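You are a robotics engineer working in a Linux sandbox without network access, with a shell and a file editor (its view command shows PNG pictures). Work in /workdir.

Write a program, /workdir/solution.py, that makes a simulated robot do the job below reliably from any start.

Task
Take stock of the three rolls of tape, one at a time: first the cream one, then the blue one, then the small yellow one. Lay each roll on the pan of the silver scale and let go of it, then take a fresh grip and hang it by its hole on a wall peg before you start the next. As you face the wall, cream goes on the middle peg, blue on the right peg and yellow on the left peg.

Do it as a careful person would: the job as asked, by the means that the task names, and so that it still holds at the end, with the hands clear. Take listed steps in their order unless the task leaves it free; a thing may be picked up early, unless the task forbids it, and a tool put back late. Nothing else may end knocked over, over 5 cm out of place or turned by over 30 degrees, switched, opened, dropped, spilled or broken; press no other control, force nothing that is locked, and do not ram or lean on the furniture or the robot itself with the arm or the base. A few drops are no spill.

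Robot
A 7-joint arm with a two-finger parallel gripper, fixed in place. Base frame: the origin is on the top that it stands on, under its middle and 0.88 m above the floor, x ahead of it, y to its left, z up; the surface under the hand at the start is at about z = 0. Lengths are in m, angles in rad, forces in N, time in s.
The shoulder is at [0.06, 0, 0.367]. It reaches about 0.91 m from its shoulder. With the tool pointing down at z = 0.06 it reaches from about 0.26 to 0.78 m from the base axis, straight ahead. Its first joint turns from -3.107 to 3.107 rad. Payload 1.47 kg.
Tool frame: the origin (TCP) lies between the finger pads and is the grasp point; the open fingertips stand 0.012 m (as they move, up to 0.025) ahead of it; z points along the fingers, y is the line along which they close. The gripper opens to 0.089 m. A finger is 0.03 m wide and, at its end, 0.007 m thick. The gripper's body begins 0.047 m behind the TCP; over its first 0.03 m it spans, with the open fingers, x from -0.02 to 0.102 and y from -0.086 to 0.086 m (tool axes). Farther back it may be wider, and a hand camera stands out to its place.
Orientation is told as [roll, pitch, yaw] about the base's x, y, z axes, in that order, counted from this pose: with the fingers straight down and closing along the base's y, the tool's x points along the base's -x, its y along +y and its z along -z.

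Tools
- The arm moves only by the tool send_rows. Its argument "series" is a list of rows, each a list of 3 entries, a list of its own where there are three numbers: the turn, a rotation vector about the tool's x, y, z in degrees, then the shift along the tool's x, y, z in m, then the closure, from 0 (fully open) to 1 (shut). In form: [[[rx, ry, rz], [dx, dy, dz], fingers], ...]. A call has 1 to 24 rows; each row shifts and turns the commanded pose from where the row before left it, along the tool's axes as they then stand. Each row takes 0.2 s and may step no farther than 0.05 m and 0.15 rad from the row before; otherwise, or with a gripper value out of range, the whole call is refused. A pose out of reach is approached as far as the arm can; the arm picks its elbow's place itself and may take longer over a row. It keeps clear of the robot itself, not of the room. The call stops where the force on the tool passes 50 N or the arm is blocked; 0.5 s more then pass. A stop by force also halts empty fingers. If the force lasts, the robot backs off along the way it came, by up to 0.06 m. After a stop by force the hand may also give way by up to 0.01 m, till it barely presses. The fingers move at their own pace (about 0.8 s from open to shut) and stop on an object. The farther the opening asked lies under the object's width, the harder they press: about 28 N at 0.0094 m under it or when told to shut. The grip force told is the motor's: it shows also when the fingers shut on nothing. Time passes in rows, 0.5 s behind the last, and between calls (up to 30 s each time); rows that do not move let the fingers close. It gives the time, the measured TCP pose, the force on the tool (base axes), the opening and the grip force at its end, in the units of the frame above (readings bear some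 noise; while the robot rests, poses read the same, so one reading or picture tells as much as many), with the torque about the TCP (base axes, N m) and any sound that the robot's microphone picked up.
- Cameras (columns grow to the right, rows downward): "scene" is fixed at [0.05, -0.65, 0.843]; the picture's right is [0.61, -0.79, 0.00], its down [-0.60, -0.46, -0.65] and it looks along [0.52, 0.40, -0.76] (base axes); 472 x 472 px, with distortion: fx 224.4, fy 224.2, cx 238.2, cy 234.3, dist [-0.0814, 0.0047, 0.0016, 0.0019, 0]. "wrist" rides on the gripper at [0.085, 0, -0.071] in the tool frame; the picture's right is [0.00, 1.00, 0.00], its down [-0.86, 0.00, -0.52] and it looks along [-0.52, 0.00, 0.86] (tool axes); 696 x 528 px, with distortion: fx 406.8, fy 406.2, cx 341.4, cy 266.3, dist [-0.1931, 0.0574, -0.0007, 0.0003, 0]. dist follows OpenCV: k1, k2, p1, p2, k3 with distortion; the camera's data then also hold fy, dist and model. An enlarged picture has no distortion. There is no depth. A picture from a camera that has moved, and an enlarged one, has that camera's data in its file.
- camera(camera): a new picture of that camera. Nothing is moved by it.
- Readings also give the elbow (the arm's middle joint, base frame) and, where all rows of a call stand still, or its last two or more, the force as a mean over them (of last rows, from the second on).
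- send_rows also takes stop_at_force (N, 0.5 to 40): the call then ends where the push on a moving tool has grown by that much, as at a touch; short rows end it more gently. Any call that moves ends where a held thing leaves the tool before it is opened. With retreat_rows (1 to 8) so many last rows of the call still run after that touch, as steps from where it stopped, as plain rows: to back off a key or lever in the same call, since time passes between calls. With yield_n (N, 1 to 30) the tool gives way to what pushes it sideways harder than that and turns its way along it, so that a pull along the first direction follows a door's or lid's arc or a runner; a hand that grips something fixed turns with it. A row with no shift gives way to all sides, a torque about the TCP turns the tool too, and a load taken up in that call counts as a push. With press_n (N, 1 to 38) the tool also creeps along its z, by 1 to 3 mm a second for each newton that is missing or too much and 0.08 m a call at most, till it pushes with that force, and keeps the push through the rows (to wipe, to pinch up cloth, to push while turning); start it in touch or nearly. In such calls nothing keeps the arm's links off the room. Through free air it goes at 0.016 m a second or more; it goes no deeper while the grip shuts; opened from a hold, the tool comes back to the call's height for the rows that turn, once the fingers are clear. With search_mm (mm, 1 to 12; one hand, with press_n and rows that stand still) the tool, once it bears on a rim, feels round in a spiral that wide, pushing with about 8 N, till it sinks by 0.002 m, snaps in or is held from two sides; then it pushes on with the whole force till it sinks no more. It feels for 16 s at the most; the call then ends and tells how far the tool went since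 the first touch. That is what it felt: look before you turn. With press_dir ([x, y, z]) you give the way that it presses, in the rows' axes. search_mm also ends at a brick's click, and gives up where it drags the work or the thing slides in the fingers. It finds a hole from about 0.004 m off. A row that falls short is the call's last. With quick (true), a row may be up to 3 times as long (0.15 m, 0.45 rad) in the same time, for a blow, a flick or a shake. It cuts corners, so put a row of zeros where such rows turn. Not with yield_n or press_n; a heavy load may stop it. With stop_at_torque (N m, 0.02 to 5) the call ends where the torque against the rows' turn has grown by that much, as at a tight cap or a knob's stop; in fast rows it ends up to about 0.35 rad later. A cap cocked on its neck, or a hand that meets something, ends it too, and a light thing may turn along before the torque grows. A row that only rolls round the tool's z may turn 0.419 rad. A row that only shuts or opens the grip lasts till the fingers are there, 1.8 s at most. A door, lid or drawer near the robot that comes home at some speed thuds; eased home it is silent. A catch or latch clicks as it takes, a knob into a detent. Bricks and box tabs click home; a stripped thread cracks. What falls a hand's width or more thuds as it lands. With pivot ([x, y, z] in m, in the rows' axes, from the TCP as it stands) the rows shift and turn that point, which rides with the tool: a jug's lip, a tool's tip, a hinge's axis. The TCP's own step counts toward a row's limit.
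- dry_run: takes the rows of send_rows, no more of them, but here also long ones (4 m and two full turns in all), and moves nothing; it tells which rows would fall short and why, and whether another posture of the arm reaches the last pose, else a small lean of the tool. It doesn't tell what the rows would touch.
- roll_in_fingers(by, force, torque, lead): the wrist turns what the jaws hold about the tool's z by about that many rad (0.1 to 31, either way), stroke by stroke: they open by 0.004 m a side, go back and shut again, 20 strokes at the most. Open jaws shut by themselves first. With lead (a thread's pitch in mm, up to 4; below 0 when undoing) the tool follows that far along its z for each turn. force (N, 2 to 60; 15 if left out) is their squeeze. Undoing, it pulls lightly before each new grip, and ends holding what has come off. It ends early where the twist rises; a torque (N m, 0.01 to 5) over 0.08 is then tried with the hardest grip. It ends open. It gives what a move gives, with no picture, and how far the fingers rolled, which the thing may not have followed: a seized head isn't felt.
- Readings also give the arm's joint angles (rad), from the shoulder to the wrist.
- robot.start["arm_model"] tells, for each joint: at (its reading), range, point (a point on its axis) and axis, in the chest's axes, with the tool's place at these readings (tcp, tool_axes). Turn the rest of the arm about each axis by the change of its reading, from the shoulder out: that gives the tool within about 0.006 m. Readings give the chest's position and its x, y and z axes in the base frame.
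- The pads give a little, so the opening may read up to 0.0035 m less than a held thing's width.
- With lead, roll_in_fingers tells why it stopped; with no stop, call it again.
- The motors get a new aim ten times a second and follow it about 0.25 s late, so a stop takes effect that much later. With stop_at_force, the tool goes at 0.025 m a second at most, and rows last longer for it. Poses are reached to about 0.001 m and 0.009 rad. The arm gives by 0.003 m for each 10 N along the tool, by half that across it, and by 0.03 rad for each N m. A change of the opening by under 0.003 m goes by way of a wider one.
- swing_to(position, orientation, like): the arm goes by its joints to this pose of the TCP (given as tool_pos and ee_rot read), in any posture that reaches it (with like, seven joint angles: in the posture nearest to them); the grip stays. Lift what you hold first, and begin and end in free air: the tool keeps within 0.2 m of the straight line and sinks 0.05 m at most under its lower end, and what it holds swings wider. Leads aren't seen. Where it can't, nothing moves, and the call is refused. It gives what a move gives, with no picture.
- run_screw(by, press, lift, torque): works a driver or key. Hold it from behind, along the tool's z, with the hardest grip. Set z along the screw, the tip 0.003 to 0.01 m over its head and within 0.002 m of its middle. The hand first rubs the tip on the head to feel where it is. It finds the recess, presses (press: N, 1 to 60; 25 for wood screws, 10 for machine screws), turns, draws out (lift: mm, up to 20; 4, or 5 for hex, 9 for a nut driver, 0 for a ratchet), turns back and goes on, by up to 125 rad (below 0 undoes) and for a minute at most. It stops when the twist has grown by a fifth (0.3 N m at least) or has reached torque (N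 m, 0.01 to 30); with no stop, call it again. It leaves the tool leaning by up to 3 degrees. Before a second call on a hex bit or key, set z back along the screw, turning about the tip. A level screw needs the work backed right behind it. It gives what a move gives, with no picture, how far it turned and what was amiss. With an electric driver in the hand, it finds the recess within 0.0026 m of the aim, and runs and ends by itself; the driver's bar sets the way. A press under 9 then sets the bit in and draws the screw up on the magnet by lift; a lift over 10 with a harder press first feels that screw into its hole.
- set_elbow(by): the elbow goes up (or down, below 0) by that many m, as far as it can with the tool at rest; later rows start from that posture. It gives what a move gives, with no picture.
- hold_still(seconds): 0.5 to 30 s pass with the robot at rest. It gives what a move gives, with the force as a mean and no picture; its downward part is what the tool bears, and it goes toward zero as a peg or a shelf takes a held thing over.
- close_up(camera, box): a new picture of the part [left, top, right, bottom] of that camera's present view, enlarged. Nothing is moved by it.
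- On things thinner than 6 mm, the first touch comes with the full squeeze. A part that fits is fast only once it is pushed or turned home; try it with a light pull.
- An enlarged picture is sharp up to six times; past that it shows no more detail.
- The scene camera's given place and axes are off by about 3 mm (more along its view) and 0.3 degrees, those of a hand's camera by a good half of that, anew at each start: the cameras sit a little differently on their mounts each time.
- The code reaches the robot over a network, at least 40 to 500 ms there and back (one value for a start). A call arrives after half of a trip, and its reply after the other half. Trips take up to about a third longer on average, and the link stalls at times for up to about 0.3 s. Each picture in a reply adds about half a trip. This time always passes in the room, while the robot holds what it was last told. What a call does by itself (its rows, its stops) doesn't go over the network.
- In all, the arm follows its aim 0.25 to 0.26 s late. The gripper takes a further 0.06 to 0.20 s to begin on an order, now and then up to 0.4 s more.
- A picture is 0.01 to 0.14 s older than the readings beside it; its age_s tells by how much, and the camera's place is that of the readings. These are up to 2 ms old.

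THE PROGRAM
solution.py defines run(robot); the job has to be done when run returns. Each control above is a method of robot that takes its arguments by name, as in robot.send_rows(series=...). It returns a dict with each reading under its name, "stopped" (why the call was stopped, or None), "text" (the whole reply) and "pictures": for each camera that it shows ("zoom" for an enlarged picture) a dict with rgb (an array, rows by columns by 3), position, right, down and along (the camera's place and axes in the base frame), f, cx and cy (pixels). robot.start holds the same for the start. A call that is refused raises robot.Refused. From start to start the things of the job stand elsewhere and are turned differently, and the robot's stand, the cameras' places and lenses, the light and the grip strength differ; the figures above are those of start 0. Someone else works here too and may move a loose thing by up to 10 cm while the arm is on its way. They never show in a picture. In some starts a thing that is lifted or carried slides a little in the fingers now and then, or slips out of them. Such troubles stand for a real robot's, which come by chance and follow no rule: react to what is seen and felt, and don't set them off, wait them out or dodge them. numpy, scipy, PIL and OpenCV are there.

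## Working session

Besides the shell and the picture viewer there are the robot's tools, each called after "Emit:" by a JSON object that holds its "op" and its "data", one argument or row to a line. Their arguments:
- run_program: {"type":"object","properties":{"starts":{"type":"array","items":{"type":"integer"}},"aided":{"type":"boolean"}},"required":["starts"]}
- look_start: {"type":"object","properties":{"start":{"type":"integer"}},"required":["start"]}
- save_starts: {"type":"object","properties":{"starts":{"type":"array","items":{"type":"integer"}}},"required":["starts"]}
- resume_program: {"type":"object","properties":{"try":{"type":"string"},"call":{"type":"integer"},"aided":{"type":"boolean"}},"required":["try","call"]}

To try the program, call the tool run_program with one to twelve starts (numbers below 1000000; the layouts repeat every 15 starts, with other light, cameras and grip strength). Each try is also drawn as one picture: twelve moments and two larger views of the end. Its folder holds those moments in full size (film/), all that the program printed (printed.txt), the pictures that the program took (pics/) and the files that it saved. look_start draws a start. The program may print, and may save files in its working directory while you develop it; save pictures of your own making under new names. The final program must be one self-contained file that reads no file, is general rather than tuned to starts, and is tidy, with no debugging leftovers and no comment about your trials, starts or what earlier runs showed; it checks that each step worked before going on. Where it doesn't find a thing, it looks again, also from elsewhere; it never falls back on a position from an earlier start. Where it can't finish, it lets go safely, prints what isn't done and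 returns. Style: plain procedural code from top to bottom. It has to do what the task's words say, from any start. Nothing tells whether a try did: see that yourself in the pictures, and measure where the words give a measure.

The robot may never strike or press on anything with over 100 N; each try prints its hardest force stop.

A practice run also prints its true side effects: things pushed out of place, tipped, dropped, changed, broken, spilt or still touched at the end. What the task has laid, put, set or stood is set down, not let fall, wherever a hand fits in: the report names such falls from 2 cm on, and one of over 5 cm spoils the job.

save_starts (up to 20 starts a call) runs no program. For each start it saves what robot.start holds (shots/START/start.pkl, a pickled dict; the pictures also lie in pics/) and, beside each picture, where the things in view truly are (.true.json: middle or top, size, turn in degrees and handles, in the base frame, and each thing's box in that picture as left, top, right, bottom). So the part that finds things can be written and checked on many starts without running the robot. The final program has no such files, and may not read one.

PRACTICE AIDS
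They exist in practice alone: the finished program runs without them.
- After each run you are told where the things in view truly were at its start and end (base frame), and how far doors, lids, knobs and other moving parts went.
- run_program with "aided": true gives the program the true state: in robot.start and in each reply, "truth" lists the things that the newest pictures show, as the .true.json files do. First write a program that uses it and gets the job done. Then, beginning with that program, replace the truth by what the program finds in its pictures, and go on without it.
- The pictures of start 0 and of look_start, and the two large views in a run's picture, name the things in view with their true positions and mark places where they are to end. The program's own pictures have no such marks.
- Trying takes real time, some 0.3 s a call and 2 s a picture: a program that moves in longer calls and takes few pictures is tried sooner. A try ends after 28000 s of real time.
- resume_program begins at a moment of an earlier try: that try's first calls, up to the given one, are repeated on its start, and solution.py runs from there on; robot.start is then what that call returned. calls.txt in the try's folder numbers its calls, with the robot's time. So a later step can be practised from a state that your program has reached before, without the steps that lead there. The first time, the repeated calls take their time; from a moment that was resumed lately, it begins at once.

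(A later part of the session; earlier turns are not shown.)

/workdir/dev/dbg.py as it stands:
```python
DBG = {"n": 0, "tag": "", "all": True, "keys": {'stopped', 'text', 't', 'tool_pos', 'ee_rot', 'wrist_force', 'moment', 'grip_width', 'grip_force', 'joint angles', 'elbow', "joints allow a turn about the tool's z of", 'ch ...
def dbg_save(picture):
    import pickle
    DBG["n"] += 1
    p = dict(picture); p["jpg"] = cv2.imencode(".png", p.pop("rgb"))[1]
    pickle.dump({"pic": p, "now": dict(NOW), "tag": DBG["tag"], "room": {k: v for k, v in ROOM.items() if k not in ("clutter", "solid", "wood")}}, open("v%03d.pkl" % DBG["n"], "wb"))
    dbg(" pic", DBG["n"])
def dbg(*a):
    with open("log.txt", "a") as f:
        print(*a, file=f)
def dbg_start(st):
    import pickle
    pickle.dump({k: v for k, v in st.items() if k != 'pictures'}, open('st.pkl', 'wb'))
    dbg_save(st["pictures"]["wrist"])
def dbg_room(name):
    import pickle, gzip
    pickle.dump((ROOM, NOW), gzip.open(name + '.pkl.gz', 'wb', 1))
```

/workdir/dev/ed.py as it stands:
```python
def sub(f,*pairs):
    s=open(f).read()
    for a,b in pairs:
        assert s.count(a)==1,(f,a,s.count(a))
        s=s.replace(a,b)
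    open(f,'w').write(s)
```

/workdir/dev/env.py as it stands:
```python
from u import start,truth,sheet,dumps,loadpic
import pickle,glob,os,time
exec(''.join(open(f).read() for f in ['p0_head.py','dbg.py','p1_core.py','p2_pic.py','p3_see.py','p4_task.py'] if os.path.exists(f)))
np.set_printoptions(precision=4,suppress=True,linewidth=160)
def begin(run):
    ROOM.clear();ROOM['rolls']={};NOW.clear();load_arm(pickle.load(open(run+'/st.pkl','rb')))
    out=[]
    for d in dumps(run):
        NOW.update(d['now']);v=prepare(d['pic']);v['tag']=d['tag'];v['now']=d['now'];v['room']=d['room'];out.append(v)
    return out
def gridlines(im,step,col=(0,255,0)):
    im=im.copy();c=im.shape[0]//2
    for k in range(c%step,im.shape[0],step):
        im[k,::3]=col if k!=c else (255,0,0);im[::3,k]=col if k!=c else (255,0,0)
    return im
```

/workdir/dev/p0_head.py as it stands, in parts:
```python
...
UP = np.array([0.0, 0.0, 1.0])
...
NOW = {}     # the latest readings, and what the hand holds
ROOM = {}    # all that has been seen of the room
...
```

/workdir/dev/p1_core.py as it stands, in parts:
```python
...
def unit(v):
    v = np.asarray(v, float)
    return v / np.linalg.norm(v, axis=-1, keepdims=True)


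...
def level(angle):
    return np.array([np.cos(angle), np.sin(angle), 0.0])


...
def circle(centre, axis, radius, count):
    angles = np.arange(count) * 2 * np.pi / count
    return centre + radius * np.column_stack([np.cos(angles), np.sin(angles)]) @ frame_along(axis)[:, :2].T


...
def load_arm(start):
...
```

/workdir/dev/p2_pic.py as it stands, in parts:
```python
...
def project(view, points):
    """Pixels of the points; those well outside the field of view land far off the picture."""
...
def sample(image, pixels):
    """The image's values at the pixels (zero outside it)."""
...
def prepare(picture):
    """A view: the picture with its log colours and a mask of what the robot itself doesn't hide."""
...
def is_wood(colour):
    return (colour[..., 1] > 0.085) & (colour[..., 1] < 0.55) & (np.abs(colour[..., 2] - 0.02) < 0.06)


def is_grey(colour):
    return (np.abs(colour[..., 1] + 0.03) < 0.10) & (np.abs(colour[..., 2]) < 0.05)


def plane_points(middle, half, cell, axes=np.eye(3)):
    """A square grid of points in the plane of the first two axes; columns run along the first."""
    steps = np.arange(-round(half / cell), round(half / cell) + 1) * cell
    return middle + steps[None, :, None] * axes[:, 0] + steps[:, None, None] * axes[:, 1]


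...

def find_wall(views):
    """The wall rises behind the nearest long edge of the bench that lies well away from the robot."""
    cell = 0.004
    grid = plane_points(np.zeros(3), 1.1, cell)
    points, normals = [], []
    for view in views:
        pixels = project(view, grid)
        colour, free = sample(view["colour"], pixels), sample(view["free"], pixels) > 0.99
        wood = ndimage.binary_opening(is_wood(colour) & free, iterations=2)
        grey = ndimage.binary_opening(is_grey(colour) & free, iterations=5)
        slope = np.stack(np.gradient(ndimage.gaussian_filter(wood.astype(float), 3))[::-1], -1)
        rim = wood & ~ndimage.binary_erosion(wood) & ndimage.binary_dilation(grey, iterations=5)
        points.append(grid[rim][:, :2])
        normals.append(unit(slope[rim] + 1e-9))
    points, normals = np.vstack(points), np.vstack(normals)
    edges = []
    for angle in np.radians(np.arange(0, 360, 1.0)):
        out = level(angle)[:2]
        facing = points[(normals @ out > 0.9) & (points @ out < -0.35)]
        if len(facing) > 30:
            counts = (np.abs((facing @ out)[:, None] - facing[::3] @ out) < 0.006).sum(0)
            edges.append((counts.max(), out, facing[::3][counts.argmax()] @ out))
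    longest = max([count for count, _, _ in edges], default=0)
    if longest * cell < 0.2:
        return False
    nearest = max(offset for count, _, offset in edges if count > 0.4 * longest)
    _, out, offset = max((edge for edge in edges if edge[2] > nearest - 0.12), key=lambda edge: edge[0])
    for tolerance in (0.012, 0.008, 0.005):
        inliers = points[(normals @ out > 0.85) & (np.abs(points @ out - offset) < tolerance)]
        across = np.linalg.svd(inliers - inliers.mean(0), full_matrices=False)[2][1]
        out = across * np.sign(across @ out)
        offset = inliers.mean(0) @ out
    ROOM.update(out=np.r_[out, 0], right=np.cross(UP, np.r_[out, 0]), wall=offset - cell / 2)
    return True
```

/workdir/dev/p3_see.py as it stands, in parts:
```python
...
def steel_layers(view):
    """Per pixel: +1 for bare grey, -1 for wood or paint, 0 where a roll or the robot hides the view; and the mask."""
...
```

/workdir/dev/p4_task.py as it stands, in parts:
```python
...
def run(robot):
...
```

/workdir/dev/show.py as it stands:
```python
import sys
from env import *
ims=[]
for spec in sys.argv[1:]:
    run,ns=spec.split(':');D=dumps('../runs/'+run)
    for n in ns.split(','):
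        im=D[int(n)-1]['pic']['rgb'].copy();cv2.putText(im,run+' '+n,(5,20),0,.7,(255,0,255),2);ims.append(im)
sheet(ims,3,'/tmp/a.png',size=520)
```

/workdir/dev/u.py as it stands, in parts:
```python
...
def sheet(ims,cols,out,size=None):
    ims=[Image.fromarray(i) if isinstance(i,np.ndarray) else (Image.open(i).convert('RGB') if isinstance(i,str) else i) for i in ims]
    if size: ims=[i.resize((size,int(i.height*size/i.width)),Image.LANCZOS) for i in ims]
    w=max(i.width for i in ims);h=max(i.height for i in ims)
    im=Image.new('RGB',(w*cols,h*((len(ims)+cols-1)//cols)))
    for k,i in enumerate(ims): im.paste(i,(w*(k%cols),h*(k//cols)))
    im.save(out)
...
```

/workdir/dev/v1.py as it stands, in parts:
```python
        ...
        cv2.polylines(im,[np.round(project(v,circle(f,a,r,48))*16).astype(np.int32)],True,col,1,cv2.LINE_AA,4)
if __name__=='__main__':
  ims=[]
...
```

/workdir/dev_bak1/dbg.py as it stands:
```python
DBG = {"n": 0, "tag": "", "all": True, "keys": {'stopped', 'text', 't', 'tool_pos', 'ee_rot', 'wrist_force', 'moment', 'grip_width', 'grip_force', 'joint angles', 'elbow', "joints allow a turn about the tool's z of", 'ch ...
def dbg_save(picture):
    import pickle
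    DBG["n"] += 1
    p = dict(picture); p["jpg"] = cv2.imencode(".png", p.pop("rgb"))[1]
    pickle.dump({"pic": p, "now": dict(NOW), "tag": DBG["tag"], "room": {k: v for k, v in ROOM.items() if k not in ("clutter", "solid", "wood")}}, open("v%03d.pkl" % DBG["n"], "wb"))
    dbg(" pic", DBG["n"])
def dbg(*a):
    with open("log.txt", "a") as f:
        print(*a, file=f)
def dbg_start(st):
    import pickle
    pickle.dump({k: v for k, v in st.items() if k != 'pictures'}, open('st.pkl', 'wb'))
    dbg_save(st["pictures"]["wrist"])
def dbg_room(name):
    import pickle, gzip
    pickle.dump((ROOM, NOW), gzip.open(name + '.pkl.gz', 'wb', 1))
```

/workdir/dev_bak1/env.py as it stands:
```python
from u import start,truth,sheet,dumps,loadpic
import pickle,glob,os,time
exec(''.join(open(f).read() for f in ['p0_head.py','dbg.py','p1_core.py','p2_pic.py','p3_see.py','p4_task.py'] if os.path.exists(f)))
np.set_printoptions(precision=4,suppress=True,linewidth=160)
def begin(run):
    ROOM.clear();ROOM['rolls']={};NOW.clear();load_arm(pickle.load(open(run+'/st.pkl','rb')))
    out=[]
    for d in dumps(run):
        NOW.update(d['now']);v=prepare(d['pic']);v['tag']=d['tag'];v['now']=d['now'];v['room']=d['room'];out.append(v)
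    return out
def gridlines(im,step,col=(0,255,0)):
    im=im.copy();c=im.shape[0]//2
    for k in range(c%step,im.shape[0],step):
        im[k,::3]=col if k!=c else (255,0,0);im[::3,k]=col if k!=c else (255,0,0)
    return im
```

View /tmp/b.png

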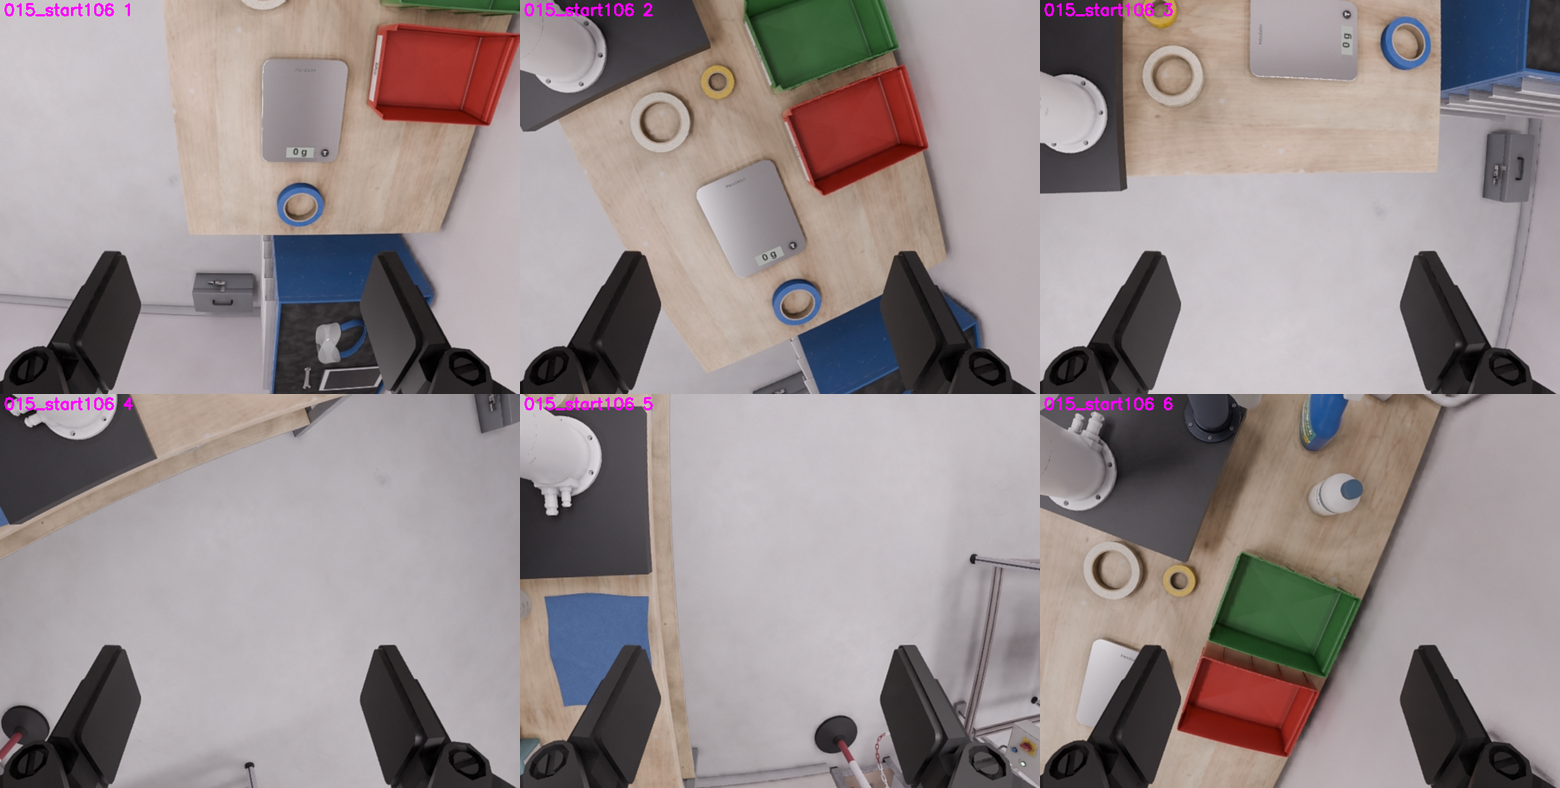

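View /tmp/a.png

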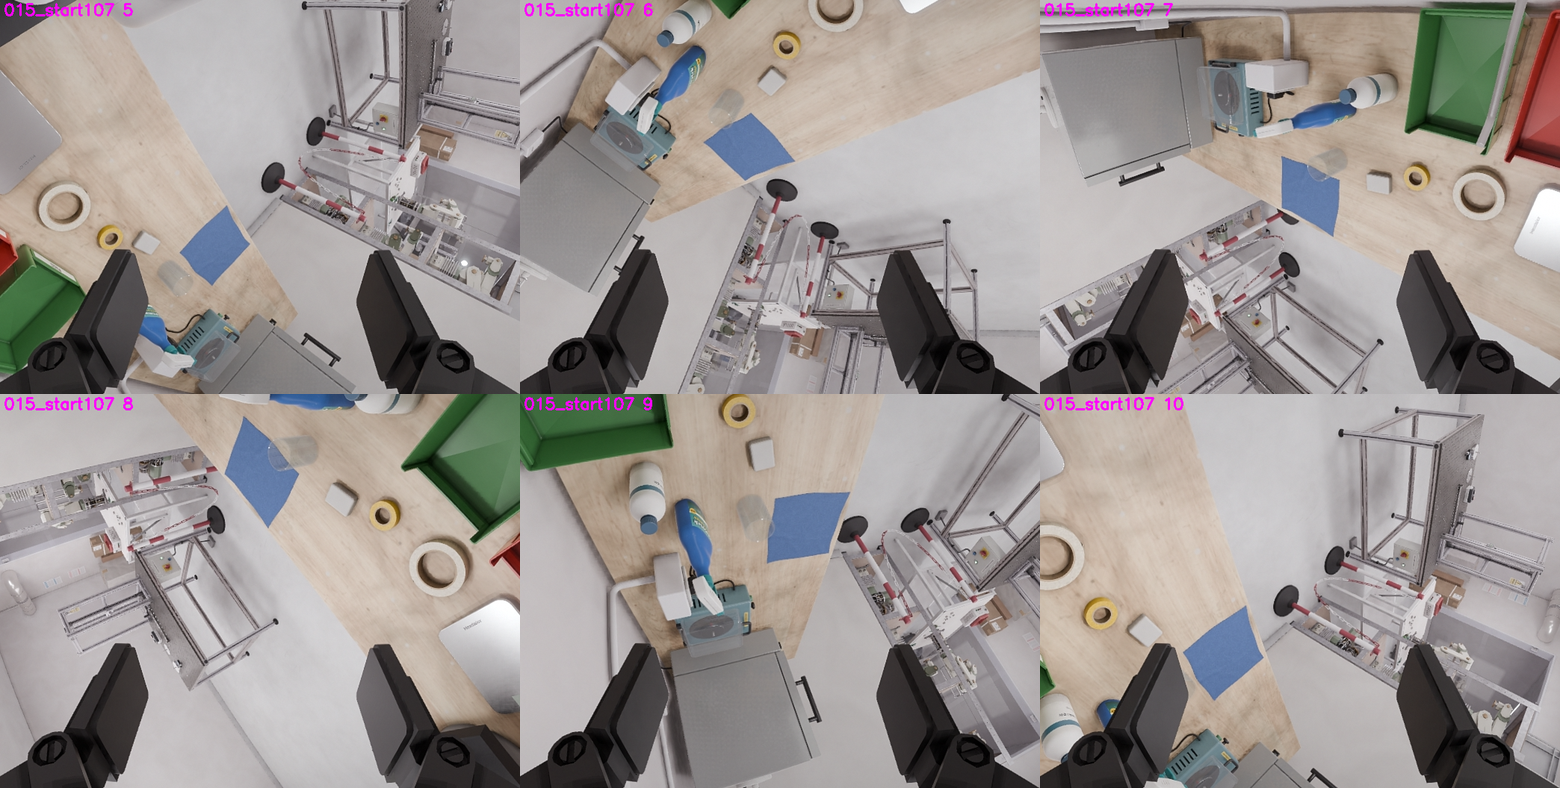

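```bash
cd /workdir/dev; python3 show.py 015_start107:1,2,3,4 015_start103:41,42; cat > t21.py <<'E'
from env import *
V=begin('../runs/015_start106');print(ROOM['grey'])
P=np.array([[0.471+dx,0.16+dy,0.018] for dx in(-.09,-.03,.03) for dy in (-.06,0,.06)])
for v in V[:3]:
    print(sample(v['colour'],project(v,P)).round(2).T)
    print('wood',sample(v['colour'],project(v,np.array([[.45,.03,0],[.3,.2,0],[.62,.05,0]]))).round(2).T)
print(find_wall(V[:4]),ROOM['out'],ROOM['wall'])
ims=[]
for v in V[:3]:
    ims.append(np.repeat(((steel_layers(v)[...,0]+1)*127).astype(np.uint8)[...,None],3,2))
V=begin('../runs/015_start107');print(ROOM['grey'])
print(find_wall(V[:4]),ROOM['out'],ROOM['wall'])
for v in V[:4]:
    ims.append((np.dstack([is_wood(v['colour']),is_grey(v['colour']),v['free']*0])*255).astype(np.uint8))
sheet(ims,4,'/tmp/b.png',size=420)
E
python3 t21.py
```

```text
[ 0.      0.0095 -0.0283]
[[ 5.08  4.93  5.14  5.06  5.    5.12  5.04  4.98  5.1 ]
 [ 0.02  0.02  0.02  0.01  0.02  0.02  0.02  0.02  0.02]
 [-0.01 -0.01 -0.01 -0.01 -0.02 -0.01 -0.01 -0.02 -0.01]]
wood [[5.29 5.18 5.3 ]
 [0.12 0.17 0.12]
 [0.02 0.02 0.02]]
[[ 5.32  4.97  4.95  5.28  5.06  4.95  5.23  5.03  4.93]
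 [-0.01  0.01  0.03 -0.    0.01  0.02 -0.    0.01  0.02]
 [ 0.01 -0.   -0.01  0.01 -0.01 -0.01  0.   -0.01 -0.02]]
wood [[5.26 5.15 5.25]
 [0.11 0.16 0.13]
 [0.02 0.02 0.01]]
[[ 5.09  5.05  5.22  5.07  5.2   5.22  5.05  5.18  5.21]
 [ 0.02  0.01  0.02  0.03  0.02  0.01  0.03  0.02  0.02]
 [-0.01 -0.01 -0.   -0.01 -0.01 -0.01 -0.02 -0.01 -0.  ]]
wood [[5.25 5.2  5.27]
 [0.14 0.18 0.15]
 [0.02 0.02 0.02]]
True [-1.     -0.0014  0.    ] -0.36263105467148404
[ 0.      0.0032 -0.011 ]
True [-0.8586 -0.5127  0.    ] -0.3865407845708813
```

View /tmp/a.png

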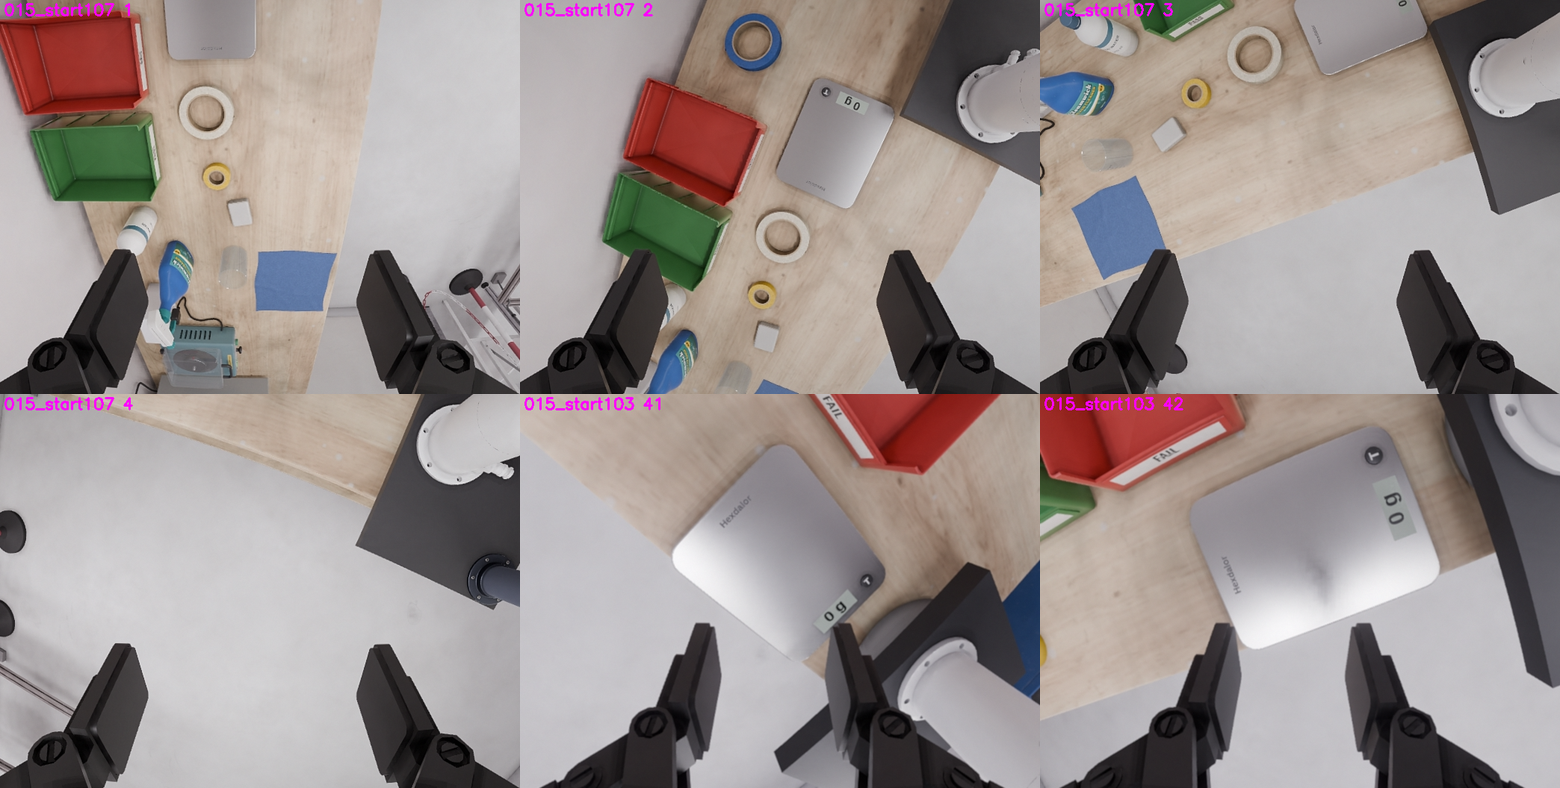

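View /tmp/b.png

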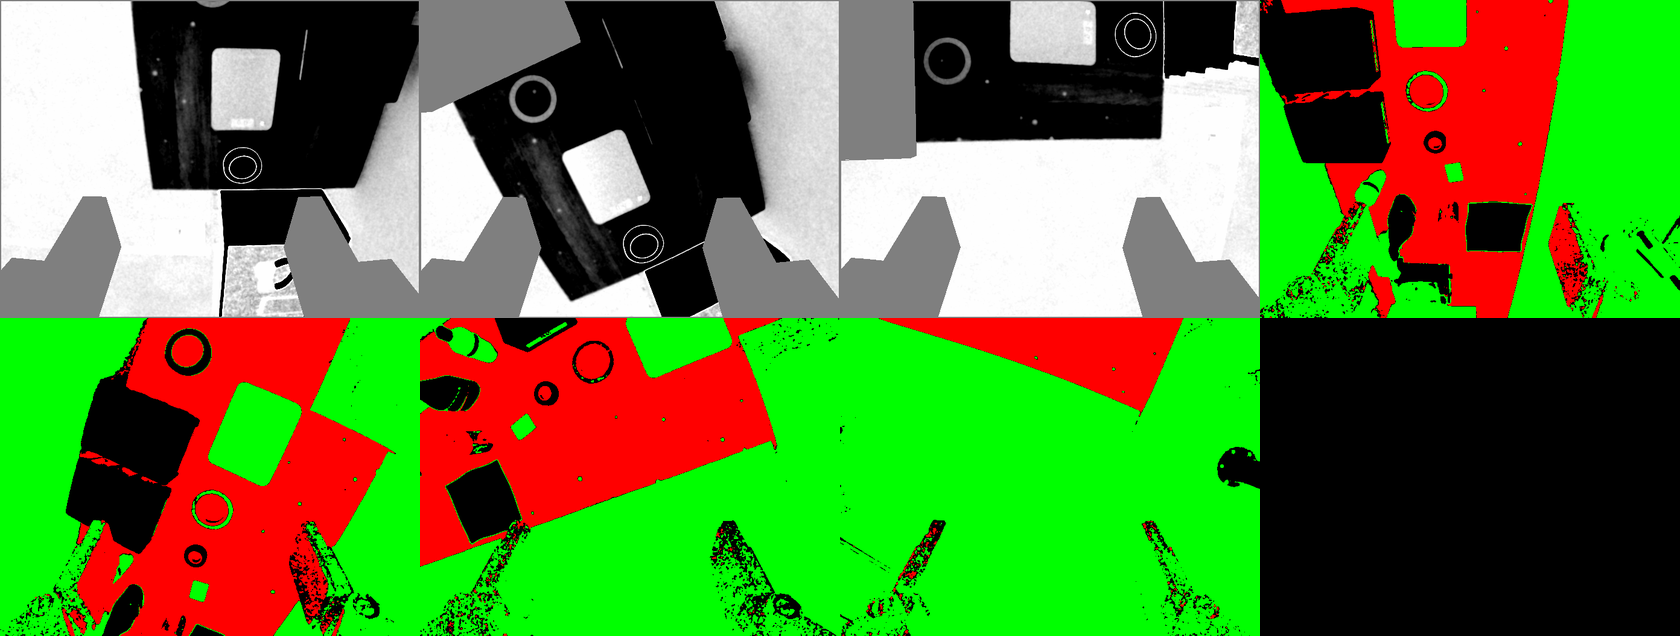

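```bash
cd /workdir/dev; ls ../runs | wc -l; for b in $(ls ../runs | cut -c1-3 | sort -u); do echo -n "$b:$(ls -d ../runs/${b}_* | wc -l):$(ls ../runs/${b}_*/v004.pkl 2>/dev/null | wc -l) "; done; echo; du -sh ../runs; df -h /workdir | tail -1
cat > t22.py <<'E'
from env import *
import env,sys,re
from multiprocessing import Pool
def begin4(run,n=4):
    ROOM.clear();ROOM['rolls']={};NOW.clear();load_arm(pickle.load(open(run+'/st.pkl','rb')))
    out=[]
    for f in sorted(glob.glob(run+'/v*.pkl'))[:n]:
        d=pickle.load(open(f,'rb'));d['pic']['rgb']=cv2.imdecode(d['pic'].pop('jpg'),1)
        NOW.update(d['now']);out.append(prepare(d['pic']))
    return out
def job(run):
    views=begin4(run);cell=0.004
    grid = plane_points(np.zeros(3), 1.1, cell);W=0;G=0;R=0;F=0
    for view in views:
        pixels = project(view, grid)
        colour, free = sample(view["colour"], pixels), sample(view["free"], pixels) > 0.99
        wood = ndimage.binary_opening(is_wood(colour) & free, iterations=2)
        grey = ndimage.binary_opening(is_grey(colour) & free, iterations=5)
        rim = wood & ~ndimage.binary_erosion(wood) & ndimage.binary_dilation(grey, iterations=5)
        W=W|wood;G=G|grey;R=R|rim;F=F|free
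    im=np.zeros(W.shape+(3,),np.uint8);im[F>0]=(0,0,120);im[G>0]=(110,110,110);im[W>0]=(200,140,60);im[ndimage.binary_dilation(R>0)]=(0,255,0)
    im=im[::-1].copy();cv2.circle(im,(275,275),5,(255,0,0),-1);cv2.putText(im,run[8:],(5,30),0,1,(255,255,255),2)
    return im
if __name__=='__main__':
    runs=sorted(glob.glob('../runs/015_*'))+['../runs/012_start22','../runs/012_start23','../runs/012_start24']
    sheet(Pool(2).map(job,runs),5,'/tmp/a.png',size=340)
E
python3 t22.py
```

```text
63
002:1:0 003:1:0 004:1:0 007:6:6 008:1:1 009:12:12 010:1:0 011:8:8 012:12:12 013:4:4 014:4:4 015:12:12 
3.2G	../runs
/dev/vda        252G  4.7G   77G   6% /
```

View /tmp/a.png

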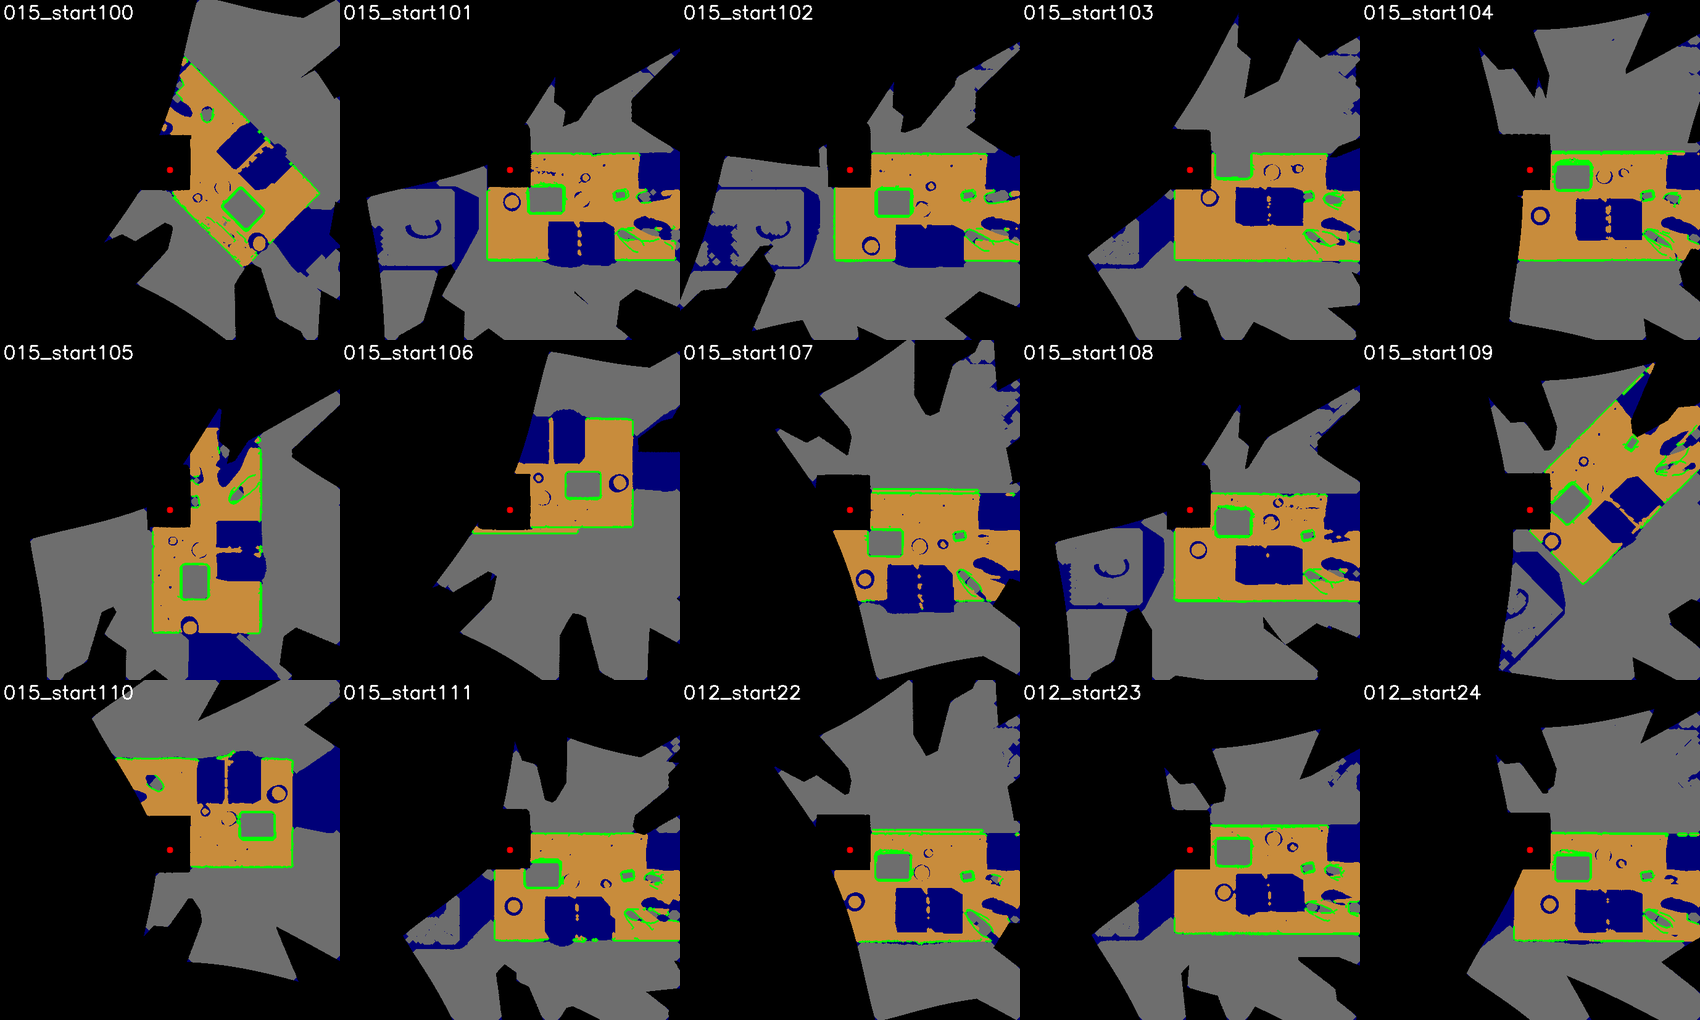

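```bash
cd /workdir/dev; python3 - <<'E'
s=open('p2_pic.py').read()
i=s.index('def find_wall(views):')
s=s[:i]+'''def find_wall(views):
    """The bench is a long rectangle of wood; the wall rises behind the long side that is farther from the robot."""
    cell = 0.004
    grid = plane_points(np.zeros(3), 1.1, cell)
    wood = seen = np.zeros(grid.shape[:2], bool)
    for view in views:
        layers = sample(view["layers"], project(view, grid))
        seen = seen | (layers[..., 3] > 0.99)
        wood = wood | ndimage.binary_opening(is_wood(layers) & (layers[..., 3] > 0.99), iterations=2)
    patches = ndimage.label(wood)[0]
    wood &= np.bincount(patches.ravel())[patches] * cell ** 2 > 0.02
    if not wood.any():
        return False
    rim = wood & ~ndimage.binary_erosion(wood) & ndimage.binary_erosion(seen, iterations=5)
    slope = np.stack(np.gradient(ndimage.gaussian_filter(wood.astype(float), 3))[::-1], -1)
    bench, points, normals = grid[wood][::7, :2], grid[rim][:, :2], unit(slope[rim] + 1e-9)

    def side(inward):
        """The points of the longest straight piece of rim that faces this way and has hardly any wood beyond it."""
        outer = points[(normals @ inward > 0.9) & (points @ inward < np.percentile(bench @ inward, 2))]
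        in_line = np.abs((outer @ inward)[:, None] - outer @ inward) < 0.006
        return outer[in_line[in_line.sum(1).argmax()]] if len(outer) else outer

    ways = np.array([level(angle)[:2] for angle in np.radians(np.arange(0, 360, 0.5))]).reshape(4, -1, 2)
    ways = ways[:, np.argmax([sum(len(side(way)) for way in four) for four in ways.transpose(1, 0, 2)])]
    pairs = [(side(way), side(-way), way) for way in ways]
    pairs = [(back, front, way) for back, front, way in pairs
             if min(len(back), len(front)) * cell > 0.08 and (back.mean(0) + front.mean(0)) @ way < 0]
    dbg("sides", [(round(len(b) * cell, 2), round(len(f) * cell, 2), round(b.mean(0) @ w, 3), round(f.mean(0) @ w, 3)) for b, f, w in pairs])  # DBG
    if not pairs:
        return False
    back, front, way = min(pairs, key=lambda pair: (pair[1].mean(0) - pair[0].mean(0)) @ pair[2])
    across = np.linalg.svd(np.vstack([back - back.mean(0), front - front.mean(0)]), full_matrices=False)[2][1]
    out = np.r_[across * np.sign(across @ way), 0]
    ROOM.update(out=out, right=np.cross(UP, out), wall=back.mean(0) @ out[:2] - cell / 2)
    return True
'''
open('p2_pic.py','w').write(s)
E
grep -n is_grey p*.py
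cat > t23.py <<'E'
from t22 import *
import env
def job(run):
    views=begin4(run);log=[]
    env.find_wall.__globals__['dbg']=lambda *a:log.append(a)
    t=time.time();ok=find_wall(views);t=time.time()-t
    if not ok: return run[8:],'NONE',log
    ang=np.degrees(np.arctan2(ROOM['out'][1],ROOM['out'][0]))
    return run[8:],round(float(ang-45*round(ang/45)),2),int(45*round(ang/45)),round(float(ROOM['wall']),3),[tuple(map(float,x)) for x in log[-1][1]],round(t,1)
if __name__=='__main__':
    runs=[r for p in (sys.argv[1:] or ['009','011','012','013','014','015']) for r in sorted(glob.glob('../runs/%s_*'%p))]
    for r in Pool(2).map(job,runs): print(*r)
E
python3 t23.py
```

```text
p2_pic.py:122:def is_grey(colour):
009_start0 0.17 -180 -0.587 [(1.09, 0.19, -0.585, 0.112), (0.29, 0.38, -0.9, 0.796)] 0.2
009_start1 0.27 -90 -0.589 [(1.28, 0.63, -0.587, 0.108)] 0.2
009_start10 -0.06 -135 -0.59 [(0.56, 0.51, -0.588, 0.108)] 0.2
009_start11 -0.18 90 -0.587 [(0.74, 0.63, -0.583, 0.111), (0.1, 0.43, -1.066, 0.145)] 0.2
009_start12 0.02 90 -0.587 [(0.7, 0.72, -0.585, 0.109)] 0.2
009_start3 -0.1 90 -0.589 [(1.17, 0.61, -0.584, 0.112)] 0.2
009_start4 -0.11 135 -0.591 [(0.46, 0.34, -0.59, 0.106)] 0.2
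009_start5 0.03 -90 -0.591 [(1.12, 0.63, -0.589, 0.108)] 0.2
009_start6 -0.01 90 -0.592 [(0.34, 0.72, -0.597, 0.147)] 0.2
009_start7 -0.31 90 -0.588 [(0.86, 0.82, -0.589, 0.126)] 0.2
009_start8 -0.19 90 -0.544 [(1.14, 0.65, -0.539, 0.161)] 0.2
009_start9 -0.1 90 -0.59 [(1.17, 0.73, -0.589, 0.11)] 0.2
011_start13 0.2 90 -0.592 [(1.07, 0.71, -0.589, 0.139)] 0.2
011_start14 -0.09 90 -0.59 [(1.17, 0.64, -0.589, 0.107)] 0.2
011_start16 0.13 -90 -0.584 [(1.14, 0.63, -0.582, 0.112)] 0.2
011_start17 -0.29 90 -0.589 [(0.66, 0.56, -0.586, 0.112), (0.08, 0.44, -1.083, 0.142)] 0.2
011_start18 -0.12 90 -0.589 [(1.12, 0.73, -0.588, 0.11)] 0.2
011_start19 -0.08 135 -0.593 [(0.44, 0.46, -0.592, 0.107)] 0.2
011_start3 -0.11 90 -0.589 [(1.17, 0.71, -0.583, 0.111)] 0.2
011_start5 0.05 -90 -0.591 [(1.16, 0.62, -0.589, 0.108)] 0.2
012_start17 -0.31 90 -0.59 [(0.66, 0.53, -0.586, 0.112), (0.09, 0.44, -1.083, 0.142)] 0.2
012_start20 -0.13 -90 -0.594 [(0.63, 0.63, -0.592, 0.111)] 0.2
012_start21 -0.0 90 -0.59 [(0.71, 0.65, -0.588, 0.112)] 0.2
012_start22 0.08 90 -0.596 [(0.77, 0.7, -0.589, 0.136)] 0.2
012_start23 -0.1 90 -0.545 [(1.16, 0.74, -0.54, 0.164)] 0.2
012_start24 -0.34 90 -0.588 [(1.11, 0.73, -0.585, 0.114)] 0.2
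012_start26 -0.04 90 -0.586 [(0.62, 0.7, -0.584, 0.14)] 0.2
012_start27 0.11 90 -0.597 [(0.7, 0.68, -0.594, 0.106)] 0.2
012_start28 -0.22 90 -0.592 [(1.16, 0.38, -0.587, 0.11)] 0.2
012_start29 0.31 90 -0.598 [(1.09, 0.71, -0.598, 0.107)] 0.2
012_start30 -0.22 180 -0.589 [(0.96, 0.58, -0.587, 0.109)] 0.2
012_start40 0.14 -135 -0.586 [(0.59, 0.52, -0.584, 0.111)] 0.2
013_start31 0.21 -90 -0.59 [(0.67, 0.09, -0.796, 0.389), (0.9, 0.64, -0.588, 0.109)] 0.2
013_start32 -0.12 90 -0.585 [(0.71, 0.68, -0.58, 0.114)] 0.2
013_start33 -0.09 90 -0.594 [(1.17, 0.62, -0.593, 0.106)] 0.2
013_start34 0.12 135 -0.589 [(0.45, 0.55, -0.586, 0.111)] 0.2
014_start35 0.46 -90 -0.593 [(1.14, 0.64, -0.591, 0.112)] 0.2
014_start36 0.08 90 -0.585 [(0.6, 0.72, -0.583, 0.14)] 0.2
014_start37 -0.15 90 -0.587 [(1.0, 0.82, -0.587, 0.127)] 0.2
014_start38 0.0 90 -0.54 [(1.17, 0.73, -0.538, 0.16)] 0.2
015_start100 -0.04 -135 -0.588 [(0.58, 0.47, -0.585, 0.112)] 0.2
015_start101 0.17 90 -0.589 [(0.74, 0.62, -0.586, 0.108), (0.11, 0.44, -1.07, 0.148)] 0.2
015_start102 -0.08 90 -0.59 [(0.7, 0.72, -0.589, 0.106)] 0.2
015_start103 -0.21 90 -0.589 [(1.17, 0.47, -0.588, 0.105)] 0.2
015_start104 0.2 90 -0.59 [(1.04, 0.83, -0.59, 0.115)] 0.2
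015_start105 -0.04 180 -0.593 [(0.76, 0.64, -0.591, 0.112)] 0.2
015_start106 -0.11 -90 -0.596 [(0.29, 0.66, -0.598, 0.151)] 0.2
015_start107 -0.26 90 -0.587 [(0.35, 0.67, -0.588, 0.135)] 0.2
015_start108 -0.0 90 -0.593 [(1.17, 0.6, -0.591, 0.105)] 0.2
015_start109 -0.02 135 -0.591 [(0.48, 0.47, -0.589, 0.109)] 0.2
015_start110 -0.05 -90 -0.595 [(0.67, 0.64, -0.593, 0.111)] 0.2
015_start111 -0.03 90 -0.59 [(0.73, 0.65, -0.588, 0.108)] 0.2
```

```bash
cd /workdir/dev; python3 - <<'E'
from ed import sub
sub('p2_pic.py',('''    pairs = [(back, front, way) for back, front, way in pairs
             if min(len(back), len(front)) * cell > 0.08 and (back.mean(0) + front.mean(0)) @ way < 0]
''','''    pairs = [(back, front, way) for back, front, way in pairs if min(len(back), len(front)) * cell > 0.08
             and abs(front.mean(0) @ way) < -back.mean(0) @ way < 1.0 - front.mean(0) @ way]
'''),('''def is_grey(colour):
    return (np.abs(colour[..., 1] + 0.03) < 0.10) & (np.abs(colour[..., 2]) < 0.05)


''',''))
E
cd ..; grep -n -B8 -A14 -m1 'no way' runs/015_start100/log.txt | cut -c1-170; for s in 101 103 108 110; do echo "=== $s"; grep -B9 -A3 'BAD GRIP' runs/015_start$s/log.txt | cut -c1-200; done
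```

```text
11- pic 4
12-scale [ 0.1196 -0.3898  0.018 ] 136.2 0.53 [None, np.float32(0.0)]
13-roll cream (array([ 0.3394, -0.1081,  0.0125]), array([0., 0., 1.]), 0.65)
14-roll blue (array([ 0.5666, -0.4592,  0.0125]), array([0., 0., 1.]), 0.8)
15-roll yellow (array([ 0.1805, -0.1797,  0.0095]), array([0., 0., 1.]), 0.67)
16-  t 17.2 [0.0966, -0.3304, 0.5304] 0.0888 [0.0, -0.4, -0.3]  
17-  t 18.6 [-0.0438, -0.3244, 0.5307] 0.0888 [-0.2, 0.2, -0.4]  
18- pic 5
19:no way
20-no way
21-no way
22-no way
23-no way
24-scale [ 0.0568 -0.3292  0.018 ] 134.5 0.29 [np.float32(0.0017854503), np.float32(0.00010322955)]
25-no way
26-no way
27-no way
28-  t 28.5 [0.0529, -0.336, 0.6593] 0.0888 [0.1, 0.3, -0.6]  
29-  t 30.6 [0.1449, -0.2786, 0.7658] 0.0888 [0.9, 0.1, -0.1]  
30-  t 31.9 [0.2676, -0.1598, 0.733] 0.0888 [-0.2, -0.2, 0.8]  
31-  t 34.0 [0.3004, 0.0085, 0.6934] 0.0888 [-0.2, -0.4, 0.1]  
32-  t 35.9 [0.3477, 0.033, 0.6184] 0.0888 [-0.5, 0.0, 0.8]  
33-  t 37.1 [0.3692, 0.0805, 0.5264] 0.0888 [0.1, -0.1, 0.0]  
=== 101
  t 56.6 [0.4148, -0.1493, 0.2284] 0.0453 [-0.1, 0.5, 0.3]  ['mean force']
  t 58.8 [0.4145, -0.1719, 0.0987] 0.0453 [0.4, 1.2, -0.5]  
move 0 of 96 cost 0.32 [-0.69, 0.26, 0.22, 2.52, -0.16, 0.37, 1.76] room 0.040
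 pic 13
roll cream (array([ 0.4525, -0.1946,  0.0125]), array([0., 0., 1.]), 0.59)
grip cream [ 0.413 -0.172  0.029] [ 0.    -0.045  0.016] [ 0.  0. -1.] shift [-0.0016 -0.0003  0.    ]
  t 60.7 [0.4137, -0.172, 0.0992] 0.0453 [-0.2, -0.9, 0.0]  
  t 64.3 [0.4129, -0.1725, 0.0284] 0.0453 [0.3, -1.1, 0.8]  
  t 65.7 [0.413, -0.1724, 0.0286] 0.0044 [-0.5, -0.5, -0.2]  ['mean force']
BAD GRIP 0.0044
  t 67.1 [0.413, -0.1724, 0.0286] 0.0444 [0.4, 0.0, -0.2]  ['mean force']
  t 68.9 [0.4128, -0.171, 0.1003] 0.0444 [0.1, -0.4, -0.7]  
== cream 
=== 103
 pic 17
roll cream (array([ 0.5268, -0.0163,  0.0125]), array([0., 0., 1.]), 0.6)
grip cream [0.495 0.016 0.029] [ 0.    -0.045  0.016] [ 0.  0. -1.] shift [-0.0028 -0.0006  0.    ]
  t 84.0 [0.4934, 0.0158, 0.0987] 0.0459 [-0.3, -0.4, 0.2]  
  t 87.6 [0.4967, 0.0165, 0.0306] 0.0459 [0.4, 0.2, -0.4]  
  t 89.0 [0.4967, 0.0166, 0.0307] 0.0194 [0.2, -0.2, 1.0]  ['mean force']
 pic 18
load cream 0.09 6 shift [-1.   2.9  7. ] axis [-0.391 -0.018 -0.92 ] [ 0.  0. -1.] 0.0194
  t 91.5 [0.4967, 0.0166, 0.0307] 0.0194 [0.8, -0.1, 0.3]  ['mean force']
BAD GRIP 0.0194
  t 92.9 [0.4967, 0.0166, 0.0307] 0.0449 [1.0, 0.6, 0.1]  ['mean force']
  t 94.7 [0.4934, 0.0158, 0.0984] 0.0449 [0.5, -0.2, -0.2]  
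== cream 
=== 108
  t 267.3 [0.547, 0.0162, 0.2321] 0.0856 [0.7, 0.5, -0.3]  ['mean force']
  t 269.1 [0.5698, 0.0513, 0.0943] 0.0856 [0.6, -0.4, -0.5]  
move 0 of 48 cost 0.25 [0.06, 0.53, 0.04, 2.07, -0.04, 0.54, -2.49] room 0.045
 pic 33
roll yellow (array([0.5687, 0.0495, 0.0095]), array([0., 0., 1.]), 0.8)
grip yellow [0.569 0.049 0.024] [0.    0.    0.015] [ 0.  0. -1.] shift [-0.0015 -0.0015  0.    ]
  t 271.0 [0.5694, 0.0488, 0.0945] 0.0856 [-0.2, 0.1, -0.8]  
  t 274.6 [0.5687, 0.0504, 0.0247] 0.0856 [0.5, -0.2, 0.4]  
  t 276.0 [0.5685, 0.05, 0.0248] 0.0464 [0.2, 0.2, 0.0]  ['mean force']
BAD GRIP 0.0464
  t 277.7 [0.5685, 0.05, 0.0248] 0.0857 [0.1, 0.5, -0.4]  ['mean force']
  t 279.5 [0.5684, 0.048, 0.094] 0.0857 [0.0, -0.2, -0.1]  
== yellow 
=== 110
  t 134.8 [0.6594, 0.3234, 0.1598] 0.0453 [-0.3, -0.2, 0.0]  
  t 136.0 [0.6545, 0.3292, 0.0994] 0.0453 [-0.4, -0.5, 0.4]  
move 0 of 92 cost 0.49 [0.51, 1.02, -0.01, 1.15, 0.02, 0.97, 1.28] room 0.040
 pic 25
roll blue (array([0.6863, 0.3592, 0.0125]), array([0., 0., 1.]), 0.79)
grip blue [0.654 0.327 0.029] [ 0.    -0.045  0.016] [ 0.  0. -1.] shift [-0.0003 -0.0018  0.    ]
  t 137.2 [0.6542, 0.3269, 0.0991] 0.0453 [-0.2, -0.1, 0.1]  
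  t 140.6 [0.6541, 0.3258, 0.0286] 0.0453 [0.3, 0.3, -0.1]  
  t 142.0 [0.6541, 0.3259, 0.0285] 0.0049 [-0.3, -0.4, 0.2]  ['mean force']
BAD GRIP 0.0049
  t 143.2 [0.6542, 0.3259, 0.0285] 0.0447 [0.0, -0.4, 0.0]  ['mean force']
  t 145.0 [0.6539, 0.3277, 0.0988] 0.0447 [-0.7, 0.7, -0.8]  
== blue 
```

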